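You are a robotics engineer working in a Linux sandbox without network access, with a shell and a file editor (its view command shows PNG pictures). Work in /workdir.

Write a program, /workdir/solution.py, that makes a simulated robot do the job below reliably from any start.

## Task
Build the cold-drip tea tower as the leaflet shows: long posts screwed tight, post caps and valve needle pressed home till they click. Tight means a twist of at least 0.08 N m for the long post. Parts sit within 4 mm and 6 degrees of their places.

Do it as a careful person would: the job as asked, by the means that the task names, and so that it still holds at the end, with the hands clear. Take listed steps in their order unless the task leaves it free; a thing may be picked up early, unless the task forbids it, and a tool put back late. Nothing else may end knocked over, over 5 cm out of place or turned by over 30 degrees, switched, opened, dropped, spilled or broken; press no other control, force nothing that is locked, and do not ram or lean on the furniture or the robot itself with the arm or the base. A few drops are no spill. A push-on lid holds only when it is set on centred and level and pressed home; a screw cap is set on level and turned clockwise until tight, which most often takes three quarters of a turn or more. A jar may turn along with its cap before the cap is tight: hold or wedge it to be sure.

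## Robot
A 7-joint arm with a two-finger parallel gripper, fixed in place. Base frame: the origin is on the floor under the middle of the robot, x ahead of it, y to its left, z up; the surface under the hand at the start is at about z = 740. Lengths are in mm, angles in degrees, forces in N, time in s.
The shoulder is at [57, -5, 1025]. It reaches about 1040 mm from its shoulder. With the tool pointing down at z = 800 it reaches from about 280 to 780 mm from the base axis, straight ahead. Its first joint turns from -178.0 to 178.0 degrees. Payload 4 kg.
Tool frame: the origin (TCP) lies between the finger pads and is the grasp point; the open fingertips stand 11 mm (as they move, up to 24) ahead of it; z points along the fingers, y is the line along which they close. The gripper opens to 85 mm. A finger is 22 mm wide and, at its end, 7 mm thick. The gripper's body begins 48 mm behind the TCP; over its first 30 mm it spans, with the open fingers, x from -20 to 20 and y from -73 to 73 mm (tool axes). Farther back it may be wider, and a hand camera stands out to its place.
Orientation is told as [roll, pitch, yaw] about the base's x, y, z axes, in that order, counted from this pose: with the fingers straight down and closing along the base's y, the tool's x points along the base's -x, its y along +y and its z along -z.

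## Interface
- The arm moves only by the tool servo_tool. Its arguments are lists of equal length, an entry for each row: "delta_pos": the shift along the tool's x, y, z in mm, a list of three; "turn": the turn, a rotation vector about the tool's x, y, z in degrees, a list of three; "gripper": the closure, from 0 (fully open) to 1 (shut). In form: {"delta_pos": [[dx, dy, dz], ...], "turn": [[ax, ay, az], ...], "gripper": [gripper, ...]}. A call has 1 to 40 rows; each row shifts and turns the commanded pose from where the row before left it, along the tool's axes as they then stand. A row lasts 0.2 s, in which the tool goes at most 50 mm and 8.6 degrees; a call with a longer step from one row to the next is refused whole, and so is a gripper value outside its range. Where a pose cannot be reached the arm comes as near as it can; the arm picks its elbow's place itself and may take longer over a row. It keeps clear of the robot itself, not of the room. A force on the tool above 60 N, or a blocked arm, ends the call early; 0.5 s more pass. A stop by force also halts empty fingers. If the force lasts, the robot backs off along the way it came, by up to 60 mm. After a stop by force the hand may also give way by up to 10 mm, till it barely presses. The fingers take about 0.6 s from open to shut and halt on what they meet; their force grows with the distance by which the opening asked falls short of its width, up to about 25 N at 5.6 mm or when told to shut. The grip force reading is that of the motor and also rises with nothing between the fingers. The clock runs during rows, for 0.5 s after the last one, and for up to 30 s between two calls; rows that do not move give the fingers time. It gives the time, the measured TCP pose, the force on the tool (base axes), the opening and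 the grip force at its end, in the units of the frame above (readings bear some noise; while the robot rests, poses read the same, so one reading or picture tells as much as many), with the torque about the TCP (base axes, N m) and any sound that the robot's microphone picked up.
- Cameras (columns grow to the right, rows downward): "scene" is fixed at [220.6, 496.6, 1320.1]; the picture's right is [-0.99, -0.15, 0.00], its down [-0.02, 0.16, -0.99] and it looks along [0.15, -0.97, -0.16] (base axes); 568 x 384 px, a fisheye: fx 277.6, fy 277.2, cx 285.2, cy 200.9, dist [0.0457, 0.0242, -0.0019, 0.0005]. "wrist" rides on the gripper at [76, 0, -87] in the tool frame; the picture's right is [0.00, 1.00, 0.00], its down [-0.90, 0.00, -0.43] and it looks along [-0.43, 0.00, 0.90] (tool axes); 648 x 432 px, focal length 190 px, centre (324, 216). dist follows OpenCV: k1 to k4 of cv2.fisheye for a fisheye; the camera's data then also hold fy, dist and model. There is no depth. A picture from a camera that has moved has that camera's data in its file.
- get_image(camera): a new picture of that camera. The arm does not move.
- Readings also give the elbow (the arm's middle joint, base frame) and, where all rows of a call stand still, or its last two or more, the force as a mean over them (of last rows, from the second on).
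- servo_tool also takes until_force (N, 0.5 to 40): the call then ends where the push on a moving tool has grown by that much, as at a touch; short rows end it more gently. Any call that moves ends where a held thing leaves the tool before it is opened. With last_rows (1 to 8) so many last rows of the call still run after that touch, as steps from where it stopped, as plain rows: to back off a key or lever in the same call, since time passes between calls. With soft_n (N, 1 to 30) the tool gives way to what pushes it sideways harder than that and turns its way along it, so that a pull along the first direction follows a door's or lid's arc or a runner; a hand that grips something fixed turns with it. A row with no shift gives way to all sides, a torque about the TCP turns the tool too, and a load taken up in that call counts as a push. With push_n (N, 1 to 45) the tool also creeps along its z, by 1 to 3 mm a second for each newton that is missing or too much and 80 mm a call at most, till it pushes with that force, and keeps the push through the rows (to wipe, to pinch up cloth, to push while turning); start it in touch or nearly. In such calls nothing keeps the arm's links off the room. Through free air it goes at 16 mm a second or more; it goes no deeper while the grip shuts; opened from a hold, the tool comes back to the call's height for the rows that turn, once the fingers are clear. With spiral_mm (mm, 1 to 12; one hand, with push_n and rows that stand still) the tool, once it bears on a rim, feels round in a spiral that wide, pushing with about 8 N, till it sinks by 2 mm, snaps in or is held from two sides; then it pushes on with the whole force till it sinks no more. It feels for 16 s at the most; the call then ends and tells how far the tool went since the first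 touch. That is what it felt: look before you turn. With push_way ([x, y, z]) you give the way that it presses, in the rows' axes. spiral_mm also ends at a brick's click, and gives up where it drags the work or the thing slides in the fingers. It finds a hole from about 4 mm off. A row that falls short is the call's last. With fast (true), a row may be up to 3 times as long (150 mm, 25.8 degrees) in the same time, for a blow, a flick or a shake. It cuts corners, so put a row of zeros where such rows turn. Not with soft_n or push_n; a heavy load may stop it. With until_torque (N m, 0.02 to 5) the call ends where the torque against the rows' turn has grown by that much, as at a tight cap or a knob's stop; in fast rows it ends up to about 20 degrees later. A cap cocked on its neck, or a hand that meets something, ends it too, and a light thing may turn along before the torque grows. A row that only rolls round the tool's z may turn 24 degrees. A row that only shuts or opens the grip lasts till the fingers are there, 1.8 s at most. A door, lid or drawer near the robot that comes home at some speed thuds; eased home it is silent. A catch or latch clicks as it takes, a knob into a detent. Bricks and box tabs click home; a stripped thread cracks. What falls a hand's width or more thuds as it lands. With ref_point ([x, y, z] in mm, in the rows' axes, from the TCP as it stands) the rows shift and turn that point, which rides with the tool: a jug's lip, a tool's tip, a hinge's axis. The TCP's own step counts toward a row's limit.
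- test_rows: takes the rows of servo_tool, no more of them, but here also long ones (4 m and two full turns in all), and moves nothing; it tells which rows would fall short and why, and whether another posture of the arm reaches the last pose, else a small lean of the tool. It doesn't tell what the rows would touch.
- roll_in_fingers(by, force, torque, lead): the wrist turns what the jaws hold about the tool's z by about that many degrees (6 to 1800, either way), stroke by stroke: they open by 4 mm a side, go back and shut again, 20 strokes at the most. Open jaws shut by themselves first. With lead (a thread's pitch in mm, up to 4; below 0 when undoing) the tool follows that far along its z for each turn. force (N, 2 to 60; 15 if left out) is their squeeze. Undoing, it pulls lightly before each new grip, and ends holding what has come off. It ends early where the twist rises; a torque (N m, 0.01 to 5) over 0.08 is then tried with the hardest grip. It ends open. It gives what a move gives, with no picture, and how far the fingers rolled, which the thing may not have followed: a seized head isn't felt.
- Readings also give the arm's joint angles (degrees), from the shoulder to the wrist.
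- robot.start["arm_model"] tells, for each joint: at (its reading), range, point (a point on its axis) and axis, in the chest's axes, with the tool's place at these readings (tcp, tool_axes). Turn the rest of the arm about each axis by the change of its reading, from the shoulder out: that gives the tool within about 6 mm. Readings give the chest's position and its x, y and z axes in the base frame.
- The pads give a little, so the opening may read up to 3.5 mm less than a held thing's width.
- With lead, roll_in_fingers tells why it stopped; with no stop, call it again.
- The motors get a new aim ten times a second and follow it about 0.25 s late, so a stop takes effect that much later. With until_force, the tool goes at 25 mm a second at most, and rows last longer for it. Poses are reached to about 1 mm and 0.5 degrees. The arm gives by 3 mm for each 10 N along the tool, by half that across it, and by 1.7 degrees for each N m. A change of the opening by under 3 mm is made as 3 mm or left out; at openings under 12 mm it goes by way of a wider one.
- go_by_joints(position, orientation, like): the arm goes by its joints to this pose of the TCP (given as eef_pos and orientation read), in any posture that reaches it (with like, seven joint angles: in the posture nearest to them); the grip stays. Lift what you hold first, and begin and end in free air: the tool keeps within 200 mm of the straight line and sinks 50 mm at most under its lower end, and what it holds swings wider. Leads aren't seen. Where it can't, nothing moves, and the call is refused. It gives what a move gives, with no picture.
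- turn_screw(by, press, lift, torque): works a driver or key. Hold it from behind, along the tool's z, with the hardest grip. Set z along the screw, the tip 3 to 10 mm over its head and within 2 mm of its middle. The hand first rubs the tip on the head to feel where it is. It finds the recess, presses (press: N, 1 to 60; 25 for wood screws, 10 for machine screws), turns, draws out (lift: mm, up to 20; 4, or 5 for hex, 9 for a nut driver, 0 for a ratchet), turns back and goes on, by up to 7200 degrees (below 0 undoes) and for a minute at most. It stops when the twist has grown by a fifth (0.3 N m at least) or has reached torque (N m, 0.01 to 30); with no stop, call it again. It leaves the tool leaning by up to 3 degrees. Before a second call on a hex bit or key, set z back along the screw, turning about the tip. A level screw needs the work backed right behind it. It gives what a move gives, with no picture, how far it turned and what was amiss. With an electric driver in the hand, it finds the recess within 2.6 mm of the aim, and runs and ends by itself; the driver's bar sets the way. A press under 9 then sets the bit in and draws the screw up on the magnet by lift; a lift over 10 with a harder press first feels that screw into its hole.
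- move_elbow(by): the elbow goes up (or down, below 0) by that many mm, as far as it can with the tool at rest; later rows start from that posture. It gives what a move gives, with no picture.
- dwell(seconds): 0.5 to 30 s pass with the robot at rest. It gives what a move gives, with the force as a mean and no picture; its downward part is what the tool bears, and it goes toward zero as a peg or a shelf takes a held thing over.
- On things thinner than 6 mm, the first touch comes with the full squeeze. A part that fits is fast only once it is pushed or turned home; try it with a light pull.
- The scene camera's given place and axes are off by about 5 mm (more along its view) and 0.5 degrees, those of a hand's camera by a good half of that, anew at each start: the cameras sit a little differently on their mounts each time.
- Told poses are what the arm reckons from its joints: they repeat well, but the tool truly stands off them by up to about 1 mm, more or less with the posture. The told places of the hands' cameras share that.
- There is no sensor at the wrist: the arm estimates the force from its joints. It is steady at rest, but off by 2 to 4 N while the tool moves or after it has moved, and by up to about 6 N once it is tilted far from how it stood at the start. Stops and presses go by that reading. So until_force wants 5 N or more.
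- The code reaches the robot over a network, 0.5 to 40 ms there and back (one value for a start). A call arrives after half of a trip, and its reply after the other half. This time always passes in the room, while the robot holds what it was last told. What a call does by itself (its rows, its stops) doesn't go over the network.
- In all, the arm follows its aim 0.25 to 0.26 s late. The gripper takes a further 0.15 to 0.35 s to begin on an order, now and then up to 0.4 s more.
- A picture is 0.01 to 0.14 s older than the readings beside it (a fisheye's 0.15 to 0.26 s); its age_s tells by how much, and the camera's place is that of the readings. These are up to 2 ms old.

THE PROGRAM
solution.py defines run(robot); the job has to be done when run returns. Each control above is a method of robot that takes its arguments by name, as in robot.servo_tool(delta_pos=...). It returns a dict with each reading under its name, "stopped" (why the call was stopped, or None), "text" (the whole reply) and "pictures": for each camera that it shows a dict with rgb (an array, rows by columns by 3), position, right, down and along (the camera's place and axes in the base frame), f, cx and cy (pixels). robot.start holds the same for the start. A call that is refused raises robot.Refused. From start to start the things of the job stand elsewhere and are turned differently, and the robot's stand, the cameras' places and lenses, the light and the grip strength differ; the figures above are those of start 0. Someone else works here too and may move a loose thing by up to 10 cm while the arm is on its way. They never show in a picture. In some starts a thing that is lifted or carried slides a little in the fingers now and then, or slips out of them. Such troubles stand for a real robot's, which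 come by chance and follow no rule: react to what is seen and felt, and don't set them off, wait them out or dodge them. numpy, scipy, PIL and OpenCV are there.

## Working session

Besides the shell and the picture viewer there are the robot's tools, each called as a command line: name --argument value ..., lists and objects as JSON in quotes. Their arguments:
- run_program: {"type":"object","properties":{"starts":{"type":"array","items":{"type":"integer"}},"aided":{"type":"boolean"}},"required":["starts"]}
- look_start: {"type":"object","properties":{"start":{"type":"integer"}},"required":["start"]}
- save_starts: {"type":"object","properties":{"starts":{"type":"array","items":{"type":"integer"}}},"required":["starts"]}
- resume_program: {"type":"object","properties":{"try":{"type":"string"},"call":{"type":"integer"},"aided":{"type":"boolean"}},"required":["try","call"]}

Start 0 reads:
time_s: 0.0
eef_pos: [432.5, -300.0, 985.2]
orientation: [0.1, -0.1, -0.1]
wrist_force: [0.0, 0.0, 0.0]
torque: [0.0, 0.0, 0.0]
gripper_width: 85.3
grip_force: 0.1
joint angles: [-30.8, 25.9, 12.7, 84.8, -6.0, 70.1, -135.7]
elbow: [216.2, -99.2, 1403.1]
chest position: [0.0, -0.1, 1024.8]
chest axes: [[1.0, 0.0004, 0.0], [-0.0004, 1.0, 0.0], [0.0, 0.0, 1.0]]
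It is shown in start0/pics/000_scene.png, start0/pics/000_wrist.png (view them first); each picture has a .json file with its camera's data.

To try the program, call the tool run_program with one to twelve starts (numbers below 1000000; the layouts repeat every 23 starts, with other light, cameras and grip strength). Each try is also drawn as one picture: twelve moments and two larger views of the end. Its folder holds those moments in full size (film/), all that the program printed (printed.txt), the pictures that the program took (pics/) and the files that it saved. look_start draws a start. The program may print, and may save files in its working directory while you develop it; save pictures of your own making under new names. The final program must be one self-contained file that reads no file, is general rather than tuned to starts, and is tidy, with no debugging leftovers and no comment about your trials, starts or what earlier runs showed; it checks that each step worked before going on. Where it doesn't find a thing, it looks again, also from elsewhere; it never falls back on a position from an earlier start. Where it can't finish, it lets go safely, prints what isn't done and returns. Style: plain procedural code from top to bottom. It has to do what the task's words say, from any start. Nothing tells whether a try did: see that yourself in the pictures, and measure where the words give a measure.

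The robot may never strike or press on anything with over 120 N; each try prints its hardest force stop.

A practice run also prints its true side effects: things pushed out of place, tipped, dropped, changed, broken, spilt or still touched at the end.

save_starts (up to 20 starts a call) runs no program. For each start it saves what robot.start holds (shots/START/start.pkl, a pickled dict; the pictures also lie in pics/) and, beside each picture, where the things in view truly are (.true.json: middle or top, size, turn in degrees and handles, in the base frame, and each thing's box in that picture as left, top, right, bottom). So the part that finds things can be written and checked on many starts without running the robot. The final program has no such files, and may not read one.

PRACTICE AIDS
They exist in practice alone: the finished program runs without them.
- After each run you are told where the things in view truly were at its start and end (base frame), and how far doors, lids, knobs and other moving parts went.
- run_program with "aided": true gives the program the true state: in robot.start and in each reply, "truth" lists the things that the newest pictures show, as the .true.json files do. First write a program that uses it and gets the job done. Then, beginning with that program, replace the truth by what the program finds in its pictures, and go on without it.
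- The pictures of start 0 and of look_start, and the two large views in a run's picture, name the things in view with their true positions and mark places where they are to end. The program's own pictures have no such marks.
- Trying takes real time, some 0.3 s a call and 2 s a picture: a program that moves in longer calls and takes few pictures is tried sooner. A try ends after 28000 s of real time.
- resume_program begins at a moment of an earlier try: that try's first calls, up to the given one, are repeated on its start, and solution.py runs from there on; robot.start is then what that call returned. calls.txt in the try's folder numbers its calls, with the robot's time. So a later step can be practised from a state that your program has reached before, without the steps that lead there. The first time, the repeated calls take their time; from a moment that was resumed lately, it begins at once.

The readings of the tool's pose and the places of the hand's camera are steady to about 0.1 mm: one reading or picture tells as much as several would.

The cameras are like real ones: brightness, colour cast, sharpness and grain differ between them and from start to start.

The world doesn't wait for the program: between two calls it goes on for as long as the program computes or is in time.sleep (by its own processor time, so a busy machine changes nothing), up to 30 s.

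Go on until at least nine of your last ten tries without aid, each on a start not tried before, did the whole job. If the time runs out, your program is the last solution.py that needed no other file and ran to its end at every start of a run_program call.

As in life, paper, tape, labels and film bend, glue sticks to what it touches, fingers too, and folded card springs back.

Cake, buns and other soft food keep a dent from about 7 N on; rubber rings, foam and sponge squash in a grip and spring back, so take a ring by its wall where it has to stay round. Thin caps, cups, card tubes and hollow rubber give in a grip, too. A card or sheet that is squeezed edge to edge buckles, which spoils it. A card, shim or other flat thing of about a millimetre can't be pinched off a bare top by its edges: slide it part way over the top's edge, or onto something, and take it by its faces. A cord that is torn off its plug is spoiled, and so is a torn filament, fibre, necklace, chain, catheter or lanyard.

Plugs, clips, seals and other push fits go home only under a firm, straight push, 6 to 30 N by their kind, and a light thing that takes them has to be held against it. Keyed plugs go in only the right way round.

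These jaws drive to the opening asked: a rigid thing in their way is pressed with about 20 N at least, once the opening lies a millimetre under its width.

```bash
cd /workdir; ls -laR . | head -50; cat start0/pics/*.json; nproc; free -g; python3 -V
```

```text
.:
total 16
drwxr-xr-x  4 agent agent 4096 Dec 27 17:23 .
drwxr-xr-x 22 root  root  4096 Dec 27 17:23 ..
drwxr-xr-x  2 agent agent 4096 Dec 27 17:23 pics
drwxr-xr-x  3 agent agent 4096 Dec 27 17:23 start0

./pics:
total 8
drwxr-xr-x 2 agent agent 4096 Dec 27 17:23 .
drwxr-xr-x 4 agent agent 4096 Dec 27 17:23 ..

./start0:
total 12
drwxr-xr-x 3 agent agent 4096 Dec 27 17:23 .
drwxr-xr-x 4 agent agent 4096 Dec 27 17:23 ..
drwxr-xr-x 2 agent agent 4096 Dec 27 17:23 pics

./start0/pics:
total 768
drwxr-xr-x 2 agent agent   4096 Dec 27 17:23 .
drwxr-xr-x 3 agent agent   4096 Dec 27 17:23 ..
-rw-r--r-- 1 agent agent    269 Jan  1  1970 000_scene.json
-rw-r--r-- 1 agent agent 345493 Jan  1  1970 000_scene.png
-rw-r--r-- 1 agent agent    193 Jan  1  1970 000_wrist.json
-rw-r--r-- 1 agent agent 421245 Jan  1  1970 000_wrist.png
{"position": [220.6, 496.6, 1320.1], "right": [-0.9884, -0.152, 0.0], "down": [-0.0249, 0.1622, -0.9865], "along": [0.15, -0.975, -0.1641], "f": 277.6, "cx": 285.2, "cy": 200.9, "fy": 277.2, "dist": [0.0457, 0.0242, -0.0019, 0.0005], "model": "fisheye", "age_s": 0.201}{"position": [356.0, -299.7, 1071.4], "right": [0.0006, 1.0, 0.0002], "down": [0.902, -0.0006, 0.4317], "along": [0.4317, -0.0001, -0.902], "f": 190.5, "cx": 324.0, "cy": 216.0, "age_s": 0.047}2
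               total        used        free      shared  buff/cache   available
Mem:               3           0           3           0           0           3
Swap:              0           0           0
Python 3.13.15
```

View /workdir/start0/pics/000_scene.png

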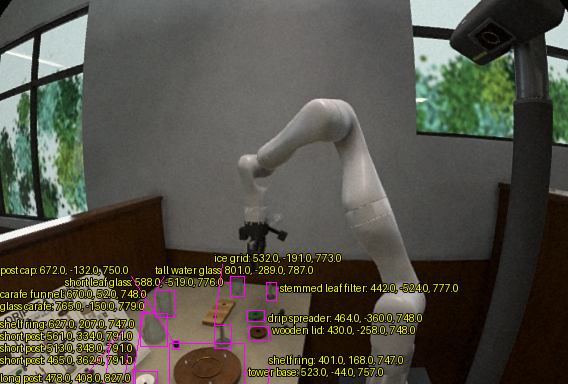

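View /workdir/start0/pics/000_wrist.png

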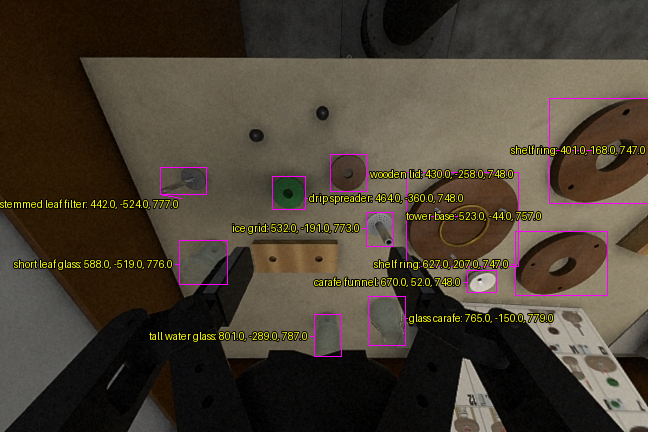

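save_starts --starts '[0,1,2,3,4,5,6,7,8,9,10,11]'

```text
shots/0: start.pkl, pics/000_scene.true.json, pics/000_wrist.true.json
shots/1: start.pkl, pics/000_scene.true.json, pics/000_wrist.true.json
shots/2: start.pkl, pics/000_scene.true.json, pics/000_wrist.true.json
shots/3: start.pkl, pics/000_scene.true.json, pics/000_wrist.true.json
shots/4: start.pkl, pics/000_scene.true.json, pics/000_wrist.true.json
shots/5: start.pkl, pics/000_scene.true.json, pics/000_wrist.true.json
shots/6: start.pkl, pics/000_scene.true.json, pics/000_wrist.true.json
shots/7: start.pkl, pics/000_scene.true.json, pics/000_wrist.true.json
shots/8: start.pkl, pics/000_scene.true.json, pics/000_wrist.true.json
shots/9: start.pkl, pics/000_scene.true.json, pics/000_wrist.true.json
shots/10: start.pkl, pics/000_scene.true.json, pics/000_wrist.true.json
shots/11: start.pkl, pics/000_scene.true.json, pics/000_wrist.true.json
```

look_start --start 1

```text
time_s: 0.0
eef_pos: [456.9, -50.0, 1070.5]
orientation: [0.0, 0.0, 0.0]
wrist_force: [0.0, 0.0, 0.0]
torque: [0.0, 0.0, 0.0]
gripper_width: 85.2
grip_force: 0.2
joint angles: [47.4, 33.3, 92.6, 89.4, -33.3, 91.9, -135.5]
elbow: [229.1, 166.1, 1373.1]
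chest position: [-0.0, 0.1, 1024.9]
chest axes: [[1.0, 0.0004, 0.0], [-0.0004, 1.0, 0.0], [0.0, 0.0, 1.0]]
pictures: runs/002_start1/pics/000_scene.png, runs/002_start1/pics/000_wrist.png
```

```bash
cd /workdir; ls -R shots/0 runs; cat shots/0/pics/000_wrist.true.json; echo; cat shots/0/pics/000_scene.true.json; python3 -c "
import pickle
d=pickle.load(open('shots/0/start.pkl','rb'))
for k,v in d.items():
    if k=='pictures':
        for c,p in v.items(): print(c,{a:(b if a!='rgb' else b.shape) for a,b in p.items()})
    else: print(k,v)
"; pip list 2>/dev/null
```

```text
runs:
002_start1

runs/002_start1:
pics

runs/002_start1/pics:
000_scene.json
000_scene.png
000_wrist.json
000_wrist.png

shots/0:
pics
start.pkl

shots/0/pics:
000_scene.json
000_scene.png
000_scene.true.json
000_wrist.json
000_wrist.png
000_wrist.true.json
{"time_s": 0.0, "things": [{"name": "tower base", "centre": [523.0, -44.0, 757.0], "size": [190.0, 190.0, 35.0], "yaw": -90.0, "tilt": 0, "foot_top_z": [740.0, 775.0], "box": [406, 172, 518, 266]}, {"name": "short post", "centre": [465.0, 362.0, 791.0], "size": [16.0, 16.0, 91.0], "yaw": 74.0, "tilt": 0, "foot_top_z": [746.0, 837.0]}, {"name": "short post", "centre": [513.0, 348.0, 791.0], "size": [16.0, 16.0, 91.0], "yaw": 74.0, "tilt": 0, "foot_top_z": [746.0, 837.0]}, {"name": "short post", "centre": [561.0, 334.0, 791.0], "size": [16.0, 16.0, 91.0], "yaw": 74.0, "tilt": 0, "foot_top_z": [746.0, 837.0]}, {"name": "shelf ring", "centre": [401.0, 168.0, 747.0], "size": [155.0, 155.0, 15.0], "yaw": 111.0, "tilt": 0, "foot_top_z": [740.0, 755.0], "box": [549, 98, 648, 203]}, {"name": "shelf ring", "centre": [627.0, 207.0, 747.0], "size": [155.0, 155.0, 15.0], "yaw": 174.0, "tilt": 0, "foot_top_z": [740.0, 755.0], "box": [515, 231, 607, 295]}, {"name":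 "glass carafe", "centre": [765.0, -150.0, 779.0], "size": [76.0, 76.0, 78.0], "yaw": -96.0, "tilt": 0, "foot_top_z": [740.0, 818.0], "box": [368, 296, 405, 345]}, {"name": "carafe funnel", "centre": [670.0, 52.0, 748.0], "size": [54.0, 54.0, 17.0], "yaw": 20.0, "tilt": 0, "foot_top_z": [740.0, 757.0], "box": [467, 270, 496, 292]}, {"name": "short leaf glass", "centre": [588.0, -519.0, 776.0], "size": [59.0, 59.0, 72.0], "yaw": -136.0, "tilt": 0, "foot_top_z": [740.0, 812.0], "box": [179, 240, 227, 284]}, {"name": "tall water glass", "centre": [801.0, -289.0, 787.0], "size": [59.0, 59.0, 94.0], "yaw": 45.0, "tilt": 0, "foot_top_z": [740.0, 834.0], "box": [314, 314, 341, 356]}, {"name": "stemmed leaf filter", "centre": [442.0, -524.0, 777.0], "size": [41.0, 41.0, 74.0], "yaw": 58.0, "tilt": 0, "foot_top_z": [740.0, 814.0], "box": [160, 167, 206, 194]}, {"name": "drip spreader", "centre": [464.0, -360.0, 748.0], "size": [57.0, 57.0, 17.0], "yaw": 108.0, "tilt": 0, "foot_top_z": [740.0, 757.0], "box": [272, 176, 305, 209]}, {"name": "ice grid", "centre": [532.0, -191.0, 773.0], "size": [50.0, 50.0, 66.0], "yaw": 80.0, "tilt": 0, "foot_top_z": [740.0, 806.0], "box": [366, 212, 393, 246]}, {"name": "wooden lid", "centre": [430.0, -258.0, 748.0], "size": [60.0, 60.0, 17.0], "yaw": -175.0, "tilt": 0, "foot_top_z": [740.0, 757.0], "box": [330, 154, 366, 191]}, {"name": "long post", "centre": [478.0, 408.0, 827.0], "size": [16.0, 16.0, 162.0], "yaw": 74.0, "tilt": 0, "foot_top_z": [746.0, 908.0]}, {"name": "post cap", "centre": [672.0, -132.0, 750.0], "size": [19.0, 19.0, 21.0], "yaw": 172.0, "tilt": 0, "foot_top_z": [740.0, 761.0]}]}
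{"time_s": 0.0, "things": [{"name": "tower base", "centre": [523.0, -44.0, 757.0], "size": [190.0, 190.0, 35.0], "yaw": -90.0, "tilt": 0, "foot_top_z": [740.0, 775.0], "box": [169, 343, 244, 402]}, {"name": "short post", "centre": [465.0, 362.0, 791.0], "size": [16.0, 16.0, 91.0], "yaw": 74.0, "tilt": 0, "foot_top_z": [746.0, 837.0], "box": [135, 498, 159, 525]}, {"name": "short post", "centre": [513.0, 348.0, 791.0], "size": [16.0, 16.0, 91.0], "yaw": 74.0, "tilt": 0, "foot_top_z": [746.0, 837.0], "box": [115, 480, 139, 508]}, {"name": "short post", "centre": [561.0, 334.0, 791.0], "size": [16.0, 16.0, 91.0], "yaw": 74.0, "tilt": 0, "foot_top_z": [746.0, 837.0], "box": [97, 463, 121, 492]}, {"name": "shelf ring", "centre": [401.0, 168.0, 747.0], "size": [155.0, 155.0, 15.0], "yaw": 111.0, "tilt": 0, "foot_top_z": [740.0, 755.0], "box": [178, 409, 265, 484]}, {"name": "shelf ring", "centre": [627.0, 207.0, 747.0], "size": [155.0, 155.0, 15.0], "yaw": 174.0, "tilt": 0, "foot_top_z": [740.0, 755.0], "box": [74, 388, 173, 477]}, {"name": "glass carafe", "centre": [765.0, -150.0, 779.0], "size": [76.0, 76.0, 78.0], "yaw": -96.0, "tilt": 0, "foot_top_z": [740.0, 818.0], "box": [140, 313, 167, 346]}, {"name": "carafe funnel", "centre": [670.0, 52.0, 748.0], "size": [54.0, 54.0, 17.0], "yaw": 20.0, "tilt": 0, "foot_top_z": [740.0, 757.0], "box": [133, 371, 157, 393]}, {"name": "short leaf glass", "centre": [588.0, -519.0, 776.0], "size": [59.0, 59.0, 72.0], "yaw": -136.0, "tilt": 0, "foot_top_z": [740.0, 812.0], "box": [230, 276, 244, 296]}, {"name": "tall water glass", "centre": [801.0, -289.0, 787.0], "size": [59.0, 59.0, 94.0], "yaw": 45.0, "tilt": 0, "foot_top_z": [740.0, 834.0], "box": [155, 290, 174, 317]}, {"name": "stemmed leaf filter", "centre": [442.0, -524.0, 777.0],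 "size": [41.0, 41.0, 74.0], "yaw": 58.0, "tilt": 0, "foot_top_z": [740.0, 814.0], "box": [266, 282, 276, 300]}, {"name": "drip spreader", "centre": [464.0, -360.0, 748.0], "size": [57.0, 57.0, 17.0], "yaw": 108.0, "tilt": 0, "foot_top_z": [740.0, 757.0], "box": [247, 310, 264, 321]}, {"name": "ice grid", "centre": [532.0, -191.0, 773.0], "size": [50.0, 50.0, 66.0], "yaw": 80.0, "tilt": 0, "foot_top_z": [740.0, 806.0], "box": [214, 325, 231, 348]}, {"name": "wooden lid", "centre": [430.0, -258.0, 748.0], "size": [60.0, 60.0, 17.0], "yaw": -175.0, "tilt": 0, "foot_top_z": [740.0, 757.0], "box": [249, 326, 268, 340]}, {"name": "long post", "centre": [478.0, 408.0, 827.0], "size": [16.0, 16.0, 162.0], "yaw": 74.0, "tilt": 0, "foot_top_z": [746.0, 908.0], "box": [94, 499, 123, 523]}, {"name": "post cap", "centre": [672.0, -132.0, 750.0], "size": [19.0, 19.0, 21.0], "yaw": 172.0, "tilt": 0, "foot_top_z": [740.0, 761.0], "box": [172, 340, 179, 349]}]}stopped None
text time_s: 0.0
eef_pos: [432.5, -300.0, 985.2]
orientation: [0.1, -0.1, -0.1]
wrist_force: [0.0, 0.0, 0.0]
torque: [0.0, 0.0, 0.0]
gripper_width: 85.3
grip_force: 0.1
joint angles: [-30.8, 25.9, 12.7, 84.8, -6.0, 70.1, -135.7]
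elbow: [216.2, -99.2, 1403.1]
chest position: [0.0, -0.1, 1024.8]
chest axes: [[1.0, 0.0004, 0.0], [-0.0004, 1.0, 0.0], [0.0, 0.0, 1.0]]
time_s 0.0
eef_pos [432.5, -300.0, 985.2]
orientation [0.1, -0.1, -0.1]
wrist_force [0.0, 0.0, 0.0]
torque [0.0, 0.0, 0.0]
gripper_width 85.3
grip_force 0.1
joint angles [-30.8, 25.9, 12.7, 84.8, -6.0, 70.1, -135.7]
elbow [216.2, -99.2, 1403.1]
chest position [0.0, -0.1, 1024.8]
chest axes [[1.0, 0.0004, 0.0], [-0.0004, 1.0, 0.0], [0.0, 0.0, 1.0]]
scene {'position': array([ 220.6,  496.6, 1320.1]), 'right': array([-0.9884, -0.152 ,  0.    ]), 'down': array([-0.0249,  0.1622, -0.9865]), 'along': array([ 0.15  , -0.975 , -0.1641]), 'f': 277.6, 'cx': 285.2, 'cy': 200.9, 'fy': 277.2, 'dist': array([ 0.0457,  0.0242, -0.0019,  0.0005]), 'model': 'fisheye', 'age_s': 0.201, 'rgb': (384, 568, 3)}
wrist {'position': array([ 356. , -299.7, 1071.4]), 'right': array([6.e-04, 1.e+00, 2.e-04]), 'down': array([ 9.020e-01, -6.000e-04,  4.317e-01]), 'along': array([ 4.317e-01, -1.000e-04, -9.020e-01]), 'f': 190.5, 'cx': 324.0, 'cy': 216.0, 'age_s': 0.047, 'rgb': (432, 648, 3)}
arm_model {'at': [-30.8, 25.88, 12.74, 84.76, -6.03, 70.06, -135.73], 'range': [[-175.0, 175.0], [-126.0, 126.0], [-175.0, 175.0], [2.0, 145.0], [-175.0, 175.0], [-117.0, 117.0], [-175.0, 175.0]], 'point': [[60.0, 0.0, -128.4], [57.2, -4.6, 0.0], [132.9, -57.1, 189.3], [216.0, -99.4, 378.0], [360.4, -231.6, 306.1], [431.8, -301.0, 269.9], [432.1, -300.5, 102.5]], 'axis': [[0.0, 0.0, 1.0], [0.5121, 0.859, 0.0], [-0.3749, 0.2235, -0.8997], [0.6699, 0.7362, -0.0963], [-0.6724, 0.6565, 0.3417], [0.6992, 0.7149, 0.0025], [-0.0012, -0.0023, 1.0]], 'slides': [False, False, False, False, False, False, False], 'tcp': [432.3, -300.2, -39.6], 'tool_axes': [[-1.0, 0.0018, -0.0012], [0.0017, 1.0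, 0.0023], [0.0012, 0.0023, -1.0]]}
```

View /workdir/runs/002_start1/pics/000_wrist.png

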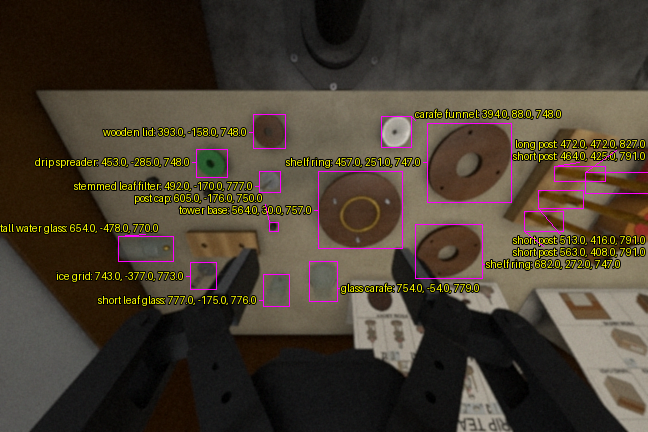

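View /workdir/runs/002_start1/pics/000_scene.png

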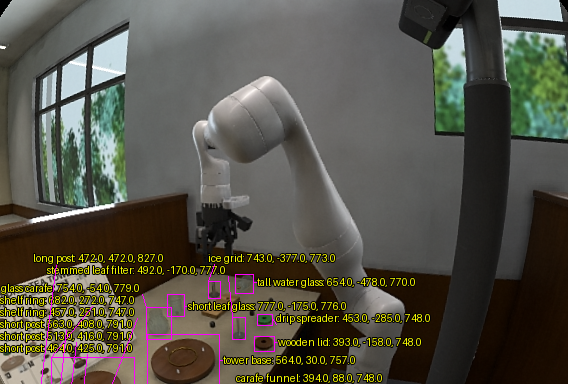

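save_starts --starts '[12,13,14,15,16,17,18,19,20,21,22,23,24,25]'

```text
shots/12: start.pkl, pics/000_scene.true.json, pics/000_wrist.true.json
shots/13: start.pkl, pics/000_scene.true.json, pics/000_wrist.true.json
shots/14: start.pkl, pics/000_scene.true.json, pics/000_wrist.true.json
shots/15: start.pkl, pics/000_scene.true.json, pics/000_wrist.true.json
shots/16: start.pkl, pics/000_scene.true.json, pics/000_wrist.true.json
shots/17: start.pkl, pics/000_scene.true.json, pics/000_wrist.true.json
shots/18: start.pkl, pics/000_scene.true.json, pics/000_wrist.true.json
shots/19: start.pkl, pics/000_scene.true.json, pics/000_wrist.true.json
shots/20: start.pkl, pics/000_scene.true.json, pics/000_wrist.true.json
shots/21: start.pkl, pics/000_scene.true.json, pics/000_wrist.true.json
shots/22: start.pkl, pics/000_scene.true.json, pics/000_wrist.true.json
shots/23: start.pkl, pics/000_scene.true.json, pics/000_wrist.true.json
shots/24: start.pkl, pics/000_scene.true.json, pics/000_wrist.true.json
shots/25: start.pkl, pics/000_scene.true.json, pics/000_wrist.true.json
```

```bash
cd /workdir; mkdir -p dev; cat > dev/tr.py <<'E'
import json,sys,pickle
for s in map(int,sys.argv[1:]):
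    d=pickle.load(open(f'shots/{s}/start.pkl','rb'))
    print('== start',s,d['eef_pos'],d['orientation'],d['wrist']['f'] , d['joint angles'])
    t=json.load(open(f'shots/{s}/pics/000_wrist.true.json'))['things']
    for x in t: print('  ',x['name'].ljust(20),x['centre'],x['size'],x['yaw'],x['tilt'],x['foot_top_z'], {k:v for k,v in x.items() if k not in('name','centre','size','yaw','tilt','foot_top_z','box')})
E
python3 dev/tr.py 1 2 3 4
```

```text
Traceback (most recent call last):
  File "/workdir/dev/tr.py", line 4, in <module>
    print('== start',s,d['eef_pos'],d['orientation'],d['wrist']['f'] , d['joint angles'])
                                                     ~^^^^^^^^^
KeyError: 'wrist'
```

```bash
cd /workdir; sed -i "s/d\['wrist'\]/d['pictures']['wrist']/" dev/tr.py; python3 dev/tr.py 1 2 3 4; python3 dev/tr.py $(seq 0 25) | grep -E "==|tilt|base" ; python3 dev/tr.py $(seq 0 22) | awk '{print}' | grep -v "==" | grep -vE " 0 \[" 
```

```text
== start 1 [456.9, -50.0, 1070.5] [0.0, 0.0, 0.0] 190.5 [47.4, 33.3, 92.6, 89.4, -33.3, 91.9, -135.5]
   tower base           [564.0, 30.0, 757.0] [190.0, 190.0, 35.0] -90.0 0 [740.0, 775.0] {}
   short post           [464.0, 425.0, 791.0] [16.0, 16.0, 91.0] 80.0 0 [746.0, 837.0] {}
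   short post           [513.0, 416.0, 791.0] [16.0, 16.0, 91.0] 80.0 0 [746.0, 837.0] {}
   short post           [563.0, 408.0, 791.0] [16.0, 16.0, 91.0] 80.0 0 [746.0, 837.0] {}
   shelf ring           [457.0, 251.0, 747.0] [155.0, 155.0, 15.0] 107.0 0 [740.0, 755.0] {}
   shelf ring           [682.0, 272.0, 747.0] [155.0, 155.0, 15.0] -96.0 0 [740.0, 755.0] {}
   glass carafe         [754.0, -54.0, 779.0] [76.0, 76.0, 78.0] 149.0 0 [740.0, 818.0] {}
   carafe funnel        [394.0, 88.0, 748.0] [54.0, 54.0, 17.0] -172.0 0 [740.0, 757.0] {}
   short leaf glass     [777.0, -175.0, 776.0] [59.0, 59.0, 72.0] -109.0 0 [740.0, 812.0] {}
   tall water glass     [654.0, -478.0, 770.0] [59.0, 59.0, 94.0] 2.0 90 [737.0, 802.0] {}
   stemmed leaf filter  [492.0, -170.0, 777.0] [41.0, 41.0, 74.0] -22.0 0 [740.0, 814.0] {}
   drip spreader        [453.0, -285.0, 748.0] [57.0, 57.0, 17.0] -107.0 0 [740.0, 757.0] {}
   ice grid             [743.0, -377.0, 773.0] [50.0, 50.0, 66.0] -102.0 0 [740.0, 806.0] {}
   wooden lid           [393.0, -158.0, 748.0] [60.0, 60.0, 17.0] 91.0 0 [740.0, 757.0] {}
   long post            [472.0, 472.0, 827.0] [16.0, 16.0, 162.0] 80.0 0 [746.0, 908.0] {}
   post cap             [605.0, -176.0, 750.0] [19.0, 19.0, 21.0] -90.0 0 [740.0, 761.0] {}
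== start 2 [476.4, 261.0, 1032.1] [0.0, 0.0, 0.1] 190.5 [19.4, 27.5, -20.7, 75.0, 9.5, 79.2, 140.3]
   tower base           [400.0, -91.0, 757.0] [190.0, 190.0, 35.0] -180.0 0 [740.0, 775.0] {}
   short post           [510.0, 320.0, 791.0] [16.0, 16.0, 91.0] 80.0 0 [746.0, 837.0] {}
   short post           [559.0, 312.0, 791.0] [16.0, 16.0, 91.0] 80.0 0 [746.0, 837.0] {}
   short post           [608.0, 303.0, 791.0] [16.0, 16.0, 91.0] 80.0 0 [746.0, 837.0] {}
   shelf ring           [344.0, 154.0, 747.0] [155.0, 155.0, 15.0] 110.0 0 [740.0, 755.0] {}
   shelf ring           [562.0, 177.0, 747.0] [155.0, 155.0, 15.0] 179.0 0 [740.0, 755.0] {}
   glass carafe         [577.0, -74.0, 779.0] [76.0, 76.0, 78.0] -45.0 0 [740.0, 818.0] {}
   carafe funnel        [567.0, -246.0, 748.0] [54.0, 54.0, 17.0] -158.0 0 [740.0, 757.0] {}
   short leaf glass     [700.0, -158.0, 776.0] [59.0, 59.0, 72.0] -130.0 0 [740.0, 812.0] {}
   tall water glass     [759.0, -318.0, 787.0] [59.0, 59.0, 94.0] 64.0 0 [740.0, 834.0] {}
   stemmed leaf filter  [304.0, -518.0, 777.0] [41.0, 41.0, 74.0] -42.0 0 [740.0, 814.0] {}
   drip spreader        [337.0, -432.0, 748.0] [57.0, 57.0, 17.0] -140.0 0 [740.0, 757.0] {}
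   ice grid             [507.0, -586.0, 773.0] [50.0, 50.0, 66.0] 117.0 0 [740.0, 806.0] {}
   wooden lid           [330.0, -272.0, 748.0] [60.0, 60.0, 17.0] 44.0 0 [740.0, 757.0] {}
   long post            [518.0, 368.0, 827.0] [16.0, 16.0, 162.0] 80.0 0 [746.0, 908.0] {}
   post cap             [348.0, -354.0, 750.0] [19.0, 19.0, 21.0] -6.0 0 [740.0, 761.0] {}
== start 3 [327.7, 332.7, 990.6] [0.0, 0.0, 0.1] 190.5 [51.3, 19.1, 0.5, 93.9, -0.2, 67.0, 129.3]
   tower base           [581.0, -85.0, 757.0] [190.0, 190.0, 35.0] -92.0 0 [740.0, 775.0] {}
   short post           [456.0, 308.0, 791.0] [16.0, 16.0, 91.0] 103.0 0 [746.0, 837.0] {}
   short post           [505.0, 320.0, 791.0] [16.0, 16.0, 91.0] 103.0 0 [746.0, 837.0] {}
   short post           [553.0, 331.0, 791.0] [16.0, 16.0, 91.0] 103.0 0 [746.0, 837.0] {}
   shelf ring           [443.0, 135.0, 747.0] [155.0, 155.0, 15.0] 111.0 0 [740.0, 755.0] {}
   shelf ring           [638.0, 157.0, 747.0] [155.0, 155.0, 15.0] 164.0 0 [740.0, 755.0] {}
   glass carafe         [485.0, -257.0, 779.0] [76.0, 76.0, 78.0] 8.0 0 [740.0, 818.0] {}
   carafe funnel        [383.0, -39.0, 748.0] [54.0, 54.0, 17.0] 131.0 0 [740.0, 757.0] {}
   short leaf glass     [688.0, -249.0, 776.0] [59.0, 59.0, 72.0] -61.0 0 [740.0, 812.0] {}
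   tall water glass     [693.0, -571.0, 787.0] [59.0, 59.0, 94.0] -22.0 0 [740.0, 834.0] {}
   stemmed leaf filter  [526.0, -499.0, 777.0] [41.0, 41.0, 74.0] 129.0 0 [740.0, 814.0] {}
   drip spreader        [376.0, -301.0, 748.0] [57.0, 57.0, 17.0] -25.0 0 [740.0, 757.0] {}
   ice grid             [806.0, -227.0, 773.0] [50.0, 50.0, 66.0] -99.0 0 [740.0, 806.0] {}
   wooden lid           [474.0, -416.0, 748.0] [60.0, 60.0, 17.0] 77.0 0 [740.0, 757.0] {}
   long post            [445.0, 355.0, 827.0] [16.0, 16.0, 162.0] 103.0 0 [746.0, 908.0] {}
   post cap             [391.0, -169.0, 750.0] [19.0, 19.0, 21.0] 43.0 0 [740.0, 761.0] {}
== start 4 [435.1, -233.3, 1078.1] [0.0, 0.0, 0.1] 190.5 [-4.8, 20.1, 40.1, 79.9, -12.8, 84.6, -135.6]
   tower base           [488.0, 11.0, 757.0] [190.0, 190.0, 35.0] 103.0 0 [740.0, 775.0] {}
   short post           [497.0, 390.0, 791.0] [16.0, 16.0, 91.0] 97.0 0 [746.0, 837.0] {}
   short post           [547.0, 396.0, 791.0] [16.0, 16.0, 91.0] 97.0 0 [746.0, 837.0] {}
   short post           [597.0, 402.0, 791.0] [16.0, 16.0, 91.0] 97.0 0 [746.0, 837.0] {}
   shelf ring           [399.0, 242.0, 747.0] [155.0, 155.0, 15.0] 110.0 0 [740.0, 755.0] {}
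   shelf ring           [601.0, 242.0, 747.0] [155.0, 155.0, 15.0] 161.0 0 [740.0, 755.0] {}
   glass carafe         [554.0, -180.0, 779.0] [76.0, 76.0, 78.0] 95.0 0 [740.0, 818.0] {}
   carafe funnel        [790.0, -275.0, 748.0] [54.0, 54.0, 17.0] -2.0 0 [740.0, 757.0] {}
   short leaf glass     [529.0, -297.0, 767.0] [59.0, 59.0, 72.0] -114.0 84 [722.0, 813.0] {}
   tall water glass     [558.0, -448.0, 787.0] [59.0, 59.0, 94.0] -8.0 0 [740.0, 834.0] {}
   stemmed leaf filter  [323.0, -375.0, 777.0] [41.0, 41.0, 74.0] -108.0 0 [740.0, 814.0] {}
   drip spreader        [447.0, -296.0, 748.0] [57.0, 57.0, 17.0] -107.0 0 [740.0, 757.0] {}
   ice grid             [464.0, -157.0, 773.0] [50.0, 50.0, 66.0] -96.0 0 [740.0, 806.0] {}
   wooden lid           [367.0, -174.0, 748.0] [60.0, 60.0, 17.0] 125.0 0 [740.0, 757.0] {}
   long post            [492.0, 438.0, 827.0] [16.0, 16.0, 162.0] 97.0 0 [746.0, 908.0] {}
   post cap             [317.0, 70.0, 750.0] [19.0, 19.0, 21.0] -14.0 0 [740.0, 761.0] {}
== start 0 [432.5, -300.0, 985.2] [0.1, -0.1, -0.1] 190.5 [-30.8, 25.9, 12.7, 84.8, -6.0, 70.1, -135.7]
   tower base           [523.0, -44.0, 757.0] [190.0, 190.0, 35.0] -90.0 0 [740.0, 775.0] {}
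== start 1 [456.9, -50.0, 1070.5] [0.0, 0.0, 0.0] 190.5 [47.4, 33.3, 92.6, 89.4, -33.3, 91.9, -135.5]
   tower base           [564.0, 30.0, 757.0] [190.0, 190.0, 35.0] -90.0 0 [740.0, 775.0] {}
== start 2 [476.4, 261.0, 1032.1] [0.0, 0.0, 0.1] 190.5 [19.4, 27.5, -20.7, 75.0, 9.5, 79.2, 140.3]
   tower base           [400.0, -91.0, 757.0] [190.0, 190.0, 35.0] -180.0 0 [740.0, 775.0] {}
== start 3 [327.7, 332.7, 990.6] [0.0, 0.0, 0.1] 190.5 [51.3, 19.1, 0.5, 93.9, -0.2, 67.0, 129.3]
   tower base           [581.0, -85.0, 757.0] [190.0, 190.0, 35.0] -92.0 0 [740.0, 775.0] {}
== start 4 [435.1, -233.3, 1078.1] [0.0, 0.0, 0.1] 190.5 [-4.8, 20.1, 40.1, 79.9, -12.8, 84.6, -135.6]
   tower base           [488.0, 11.0, 757.0] [190.0, 190.0, 35.0] 103.0 0 [740.0, 775.0] {}
== start 5 [517.6, -165.7, 989.1] [0.0, 0.0, 0.1] 190.5 [5.5, 30.2, 41.6, 83.4, -20.3, 74.1, -142.2]
   tower base           [600.0, -22.0, 757.0] [190.0, 190.0, 35.0] -88.0 0 [740.0, 775.0] {}
== start 6 [495.9, 221.3, 992.2] [0.0, 0.1, 0.1] 190.5 [5.3, 31.4, -35.7, 80.3, 18.4, 74.2, 137.9]
   tower base           [464.0, -70.0, 757.0] [190.0, 190.0, 35.0] -90.0 0 [740.0, 775.0] {}
== start 7 [510.0, -188.2, 1030.9] [0.0, -0.1, 0.1] 190.5 [2.1, 28.3, 41.2, 77.7, -18.5, 80.7, -141.3]
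   tower base           [451.0, -78.0, 757.0] [190.0, 190.0, 35.0] -91.0 0 [740.0, 775.0] {}
== start 8 [246.3, 368.8, 1031.6] [-0.1, 0.0, 0.1] 190.5 [63.2, 15.5, 0.2, 91.0, 0.0, 73.6, 117.0]
   tower base           [464.0, 80.0, 757.0] [190.0, 190.0, 35.0] -90.0 0 [740.0, 775.0] {}
== start 9 [497.0, -220.4, 1006.6] [-0.1, 0.0, 0.0] 190.5 [-4.3, 28.7, 36.7, 80.5, -17.2, 76.3, -138.4]
   tower base           [464.0, 80.0, 757.0] [190.0, 190.0, 35.0] -90.0 0 [740.0, 775.0] {}
== start 10 [419.3, 319.3, 1081.0] [0.1, 0.0, 0.0] 190.5 [41.6, 23.3, 0.3, 70.4, -0.1, 86.2, 138.7]
   tower base           [614.0, 30.0, 757.0] [190.0, 190.0, 35.0] -90.0 0 [740.0, 775.0] {}
== start 11 [504.5, 41.2, 1081.7] [0.0, 0.0, -0.1] 190.5 [-32.8, 31.9, -67.5, 76.0, 29.2, 90.5, 149.0]
   tower base           [433.0, 70.0, 757.0] [190.0, 190.0, 35.0] -84.0 0 [740.0, 775.0] {}
== start 12 [442.3, 125.5, 1072.4] [0.0, 0.0, 0.0] 190.5 [-25.6, 24.1, -65.2, 85.6, 21.9, 84.3, 140.1]
   tower base           [514.0, -70.0, 757.0] [190.0, 190.0, 35.0] -90.0 0 [740.0, 775.0] {}
== start 13 [477.7, -119.3, 1000.1] [0.0, -0.1, 0.1] 190.5 [18.1, 24.0, 49.8, 92.7, -19.0, 72.2, -144.8]
   tower base           [500.0, 126.0, 757.0] [190.0, 190.0, 35.0] 177.0 0 [740.0, 775.0] {}
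== start 14 [449.3, -100.0, 1043.7] [-0.1, 0.0, 0.2] 190.5 [11.1, 14.4, 33.2, 92.4, -8.0, 75.6, -156.6]
   tower base           [514.0, 30.0, 757.0] [190.0, 190.0, 35.0] -90.0 0 [740.0, 775.0] {}
== start 15 [540.5, 54.7, 1010.4] [0.0, 0.0, 0.0] 190.5 [-24.0, 35.1, -53.9, 78.9, 28.2, 79.9, 150.4]
   tower base           [514.0, -20.0, 757.0] [190.0, 190.0, 35.0] -90.0 0 [740.0, 775.0] {}
== start 16 [402.7, 191.4, 1023.0] [0.0, 0.0, 0.1] 190.5 [1.0, 16.6, -36.7, 95.0, 10.4, 71.9, 140.4]
   tower base           [540.0, -22.0, 757.0] [190.0, 190.0, 35.0] -88.0 0 [740.0, 775.0] {}
== start 17 [204.6, 411.7, 1033.7] [0.0, 0.0, 0.0] 190.5 [70.1, 18.4, -0.6, 86.5, 0.2, 75.1, 109.3]
   tower base           [514.0, 130.0, 757.0] [190.0, 190.0, 35.0] -90.0 0 [740.0, 775.0] {}
== start 18 [358.1, -321.1, 1029.3] [0.0, 0.0, 0.4] 190.5 [-46.8, 18.7, 0.7, 86.8, -0.2, 74.5, -132.1]
   tower base           [519.0, -72.0, 757.0] [190.0, 190.0, 35.0] -90.0 0 [740.0, 775.0] {}
== start 19 [333.8, 321.6, 1044.0] [0.0, 0.0, 0.1] 190.5 [49.2, 16.2, -0.2, 87.7, 0.0, 76.1, 130.6]
   tower base           [537.0, 119.0, 757.0] [190.0, 190.0, 35.0] -178.0 0 [740.0, 775.0] {}
== start 20 [457.4, 133.9, 1028.3] [-0.1, 0.0, 0.1] 190.5 [-16.7, 24.0, -51.5, 89.3, 19.2, 76.1, 143.0]
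   tower base           [464.0, 130.0, 757.0] [190.0, 190.0, 35.0] -90.0 0 [740.0, 775.0] {}
== start 21 [411.3, 118.6, 1063.5] [0.0, 0.0, 0.1] 190.5 [-21.0, 14.1, -49.8, 92.5, 10.9, 78.6, 149.9]
   tower base           [495.0, 30.0, 757.0] [190.0, 190.0, 35.0] -90.0 0 [740.0, 775.0] {}
== start 22 [372.9, 356.9, 992.6] [0.0, 0.0, 0.0] 190.5 [43.9, 25.3, -7.2, 84.1, 3.2, 70.7, 128.5]
   tower base           [581.0, -79.0, 757.0] [190.0, 190.0, 35.0] 89.0 0 [740.0, 775.0] {}
== start 23 [452.3, -83.3, 1087.7] [0.0, -0.1, 0.2] 190.5 [1.9, 12.1, 18.0, 85.4, -3.8, 82.9, -163.6]
   tower base           [523.0, -44.0, 757.0] [190.0, 190.0, 35.0] -90.0 0 [740.0, 775.0] {}
== start 24 [355.3, 268.4, 1025.6] [0.0, 0.0, 0.0] 190.5 [35.8, 14.1, -8.0, 94.2, 2.1, 71.8, 135.7]
   tower base           [564.0, 30.0, 757.0] [190.0, 190.0, 35.0] -90.0 0 [740.0, 775.0] {}
== start 25 [457.6, 44.0, 1088.3] [0.0, -0.1, 0.0] 190.5 [-30.7, 18.4, -51.2, 83.8, 14.3, 84.5, 159.5]
   tower base           [400.0, -91.0, 757.0] [190.0, 190.0, 35.0] -180.0 0 [740.0, 775.0] {}
   tall water glass     [654.0, -478.0, 770.0] [59.0, 59.0, 94.0] 2.0 90 [737.0, 802.0] {}
   short leaf glass     [529.0, -297.0, 767.0] [59.0, 59.0, 72.0] -114.0 84 [722.0, 813.0] {}
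   short leaf glass     [437.0, -238.0, 767.0] [59.0, 59.0, 72.0] -53.0 84 [724.0, 810.0] {}
   short leaf glass     [524.0, -352.0, 766.0] [59.0, 59.0, 72.0] -178.0 84 [727.0, 806.0] {}
   short leaf glass     [724.0, -231.0, 767.0] [59.0, 59.0, 72.0] 2.0 84 [723.0, 812.0] {}
   short leaf glass     [746.0, -352.0, 767.0] [59.0, 59.0, 72.0] -83.0 84 [728.0, 807.0] {}
```

```bash
cd /workdir; cat > dev/mont.py <<'E'
import sys,cv2,numpy as np
# mont.py out cols scale files...
out,cols,sc=sys.argv[1],int(sys.argv[2]),float(sys.argv[3])
ims=[cv2.imread(f) for f in sys.argv[4:]]
ims=[cv2.resize(i,None,fx=sc,fy=sc,interpolation=cv2.INTER_CUBIC if sc>1 else cv2.INTER_AREA) for i in ims]
h=max(i.shape[0] for i in ims);w=max(i.shape[1] for i in ims)
rows=(len(ims)+cols-1)//cols
M=np.zeros((rows*h,cols*w,3),np.uint8)
for k,i in enumerate(ims):
    M[k//cols*h:k//cols*h+i.shape[0],k%cols*w:k%cols*w+i.shape[1]]=i
cv2.imwrite(out,M)
E
mkdir -p v; python3 dev/mont.py v/a.png 3 1 $(for i in 0 1 2 3 4 5 6 7 8; do echo shots/$i/pics/000_wrist.png; done)
```

```text
(no output)
```

View /workdir/v/a.png

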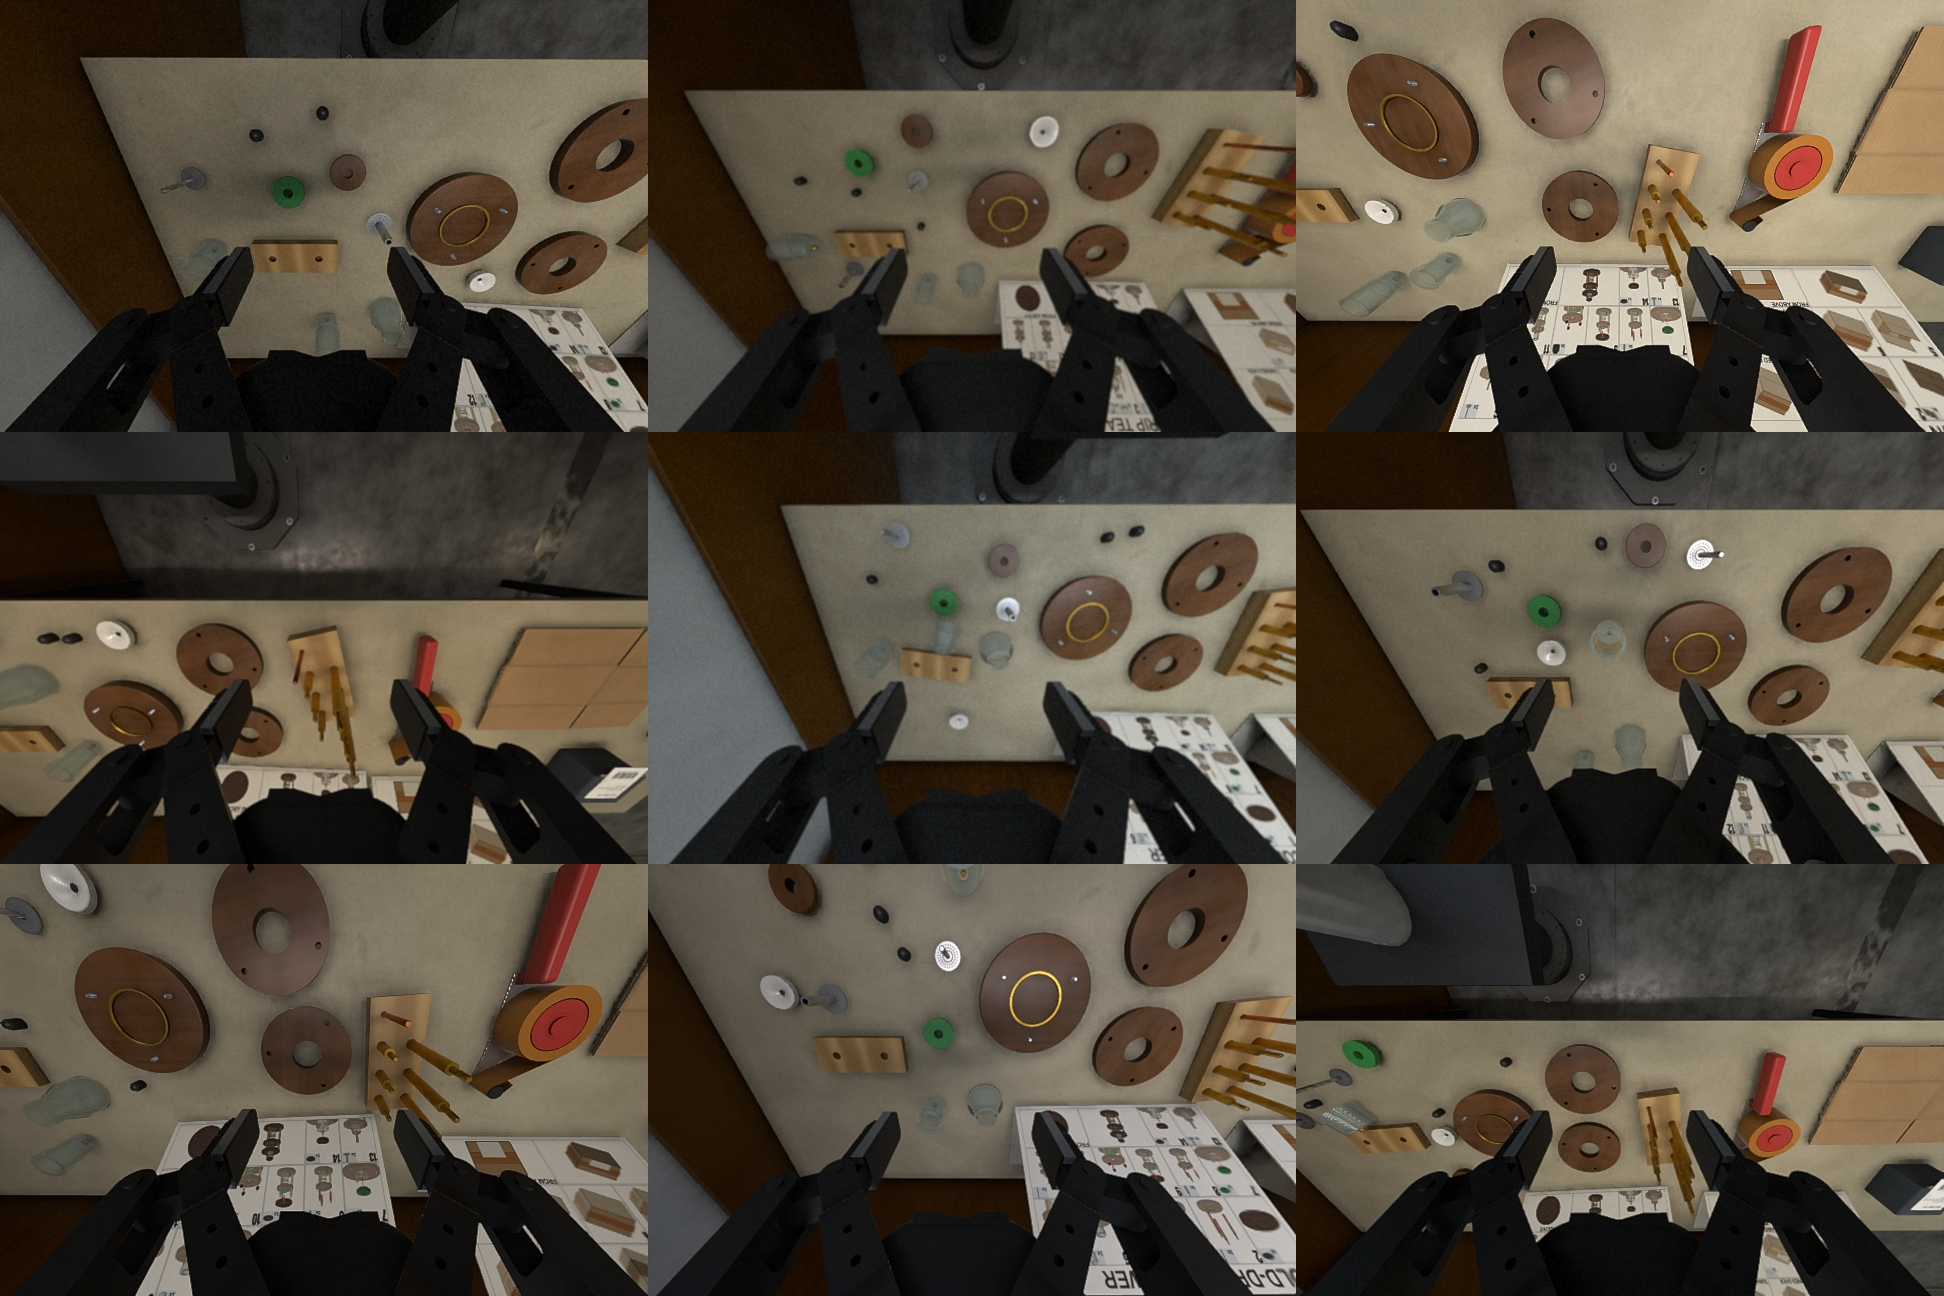

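```bash
cd /workdir; cat > dev/lib0.py <<'E'
import numpy as np, cv2, pickle, time, os
from scipy.spatial.transform import Rotation as Rot
R0 = np.diag([-1.0, 1.0, -1.0])
class S: pass
def ori2R(o): return Rot.from_euler('xyz', o, degrees=True).as_matrix() @ R0
def R2ori(R): return Rot.from_matrix(R @ R0).as_euler('xyz', degrees=True)
def init(robot):
    S.robot = robot; S.last = robot.start; S.grip = 0.0
def pose(): return np.array(S.last['eef_pos'], float), ori2R(S.last['orientation'])
def rows_to(p0, R0_, p1, R1, step=45, ang=8):
    rv = Rot.from_matrix(R0_.T @ R1).as_rotvec(degrees=True)
    n = int(max(1, np.ceil(np.linalg.norm(p1-p0)/step), np.ceil(np.linalg.norm(rv)/ang)))
    dp, tr = [], []
    R = R0_
    for i in range(n):
        dp.append((R.T @ (p1-p0)/n).tolist()); tr.append((rv/n).tolist())
        R = R @ Rot.from_rotvec(rv/n, degrees=True).as_matrix()
    return dp, tr
def move(p, o, grip=None, step=45, **kw):
    p0, Ra = pose()
    R1 = ori2R(o) if np.shape(o) == (3,) else o
    if grip is not None: S.grip = grip
    dp, tr = rows_to(p0, Ra, np.array(p, float), R1, step)
    while dp:
        S.last = S.robot.servo_tool(delta_pos=dp[:40], turn=tr[:40], gripper=[S.grip]*len(dp[:40]), **kw)
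        dp, tr = dp[40:], tr[40:]
        if S.last['stopped']: print('stopped', S.last['stopped']); break
    return S.last
def shot(cam='wrist'):
    r = S.robot.get_image(camera=cam)
    return r['pictures'][cam]
E
cat > dev/t1.py <<'E'
def run(robot):
    init(robot)
    print([a for a in dir(robot) if not a.startswith('_')])
    r=move([500,150,1100],[0,0,0]); print(r.keys()); print(r['text']); print(r['pictures'].keys())
    r=robot.get_image(camera='wrist'); print(r.keys(), r['text'])
    r=move([600,150,1100],[0,-25,0]); print(r['text']); shot()
    r=move([680,150,1050],[0,-25,0]); print(r['text']); shot()
    r=move([680,250,1050],[0,-25,0]); print(r['text']); shot()
E
cat dev/lib0.py dev/t1.py > solution.py
```

```text
(no output)
```

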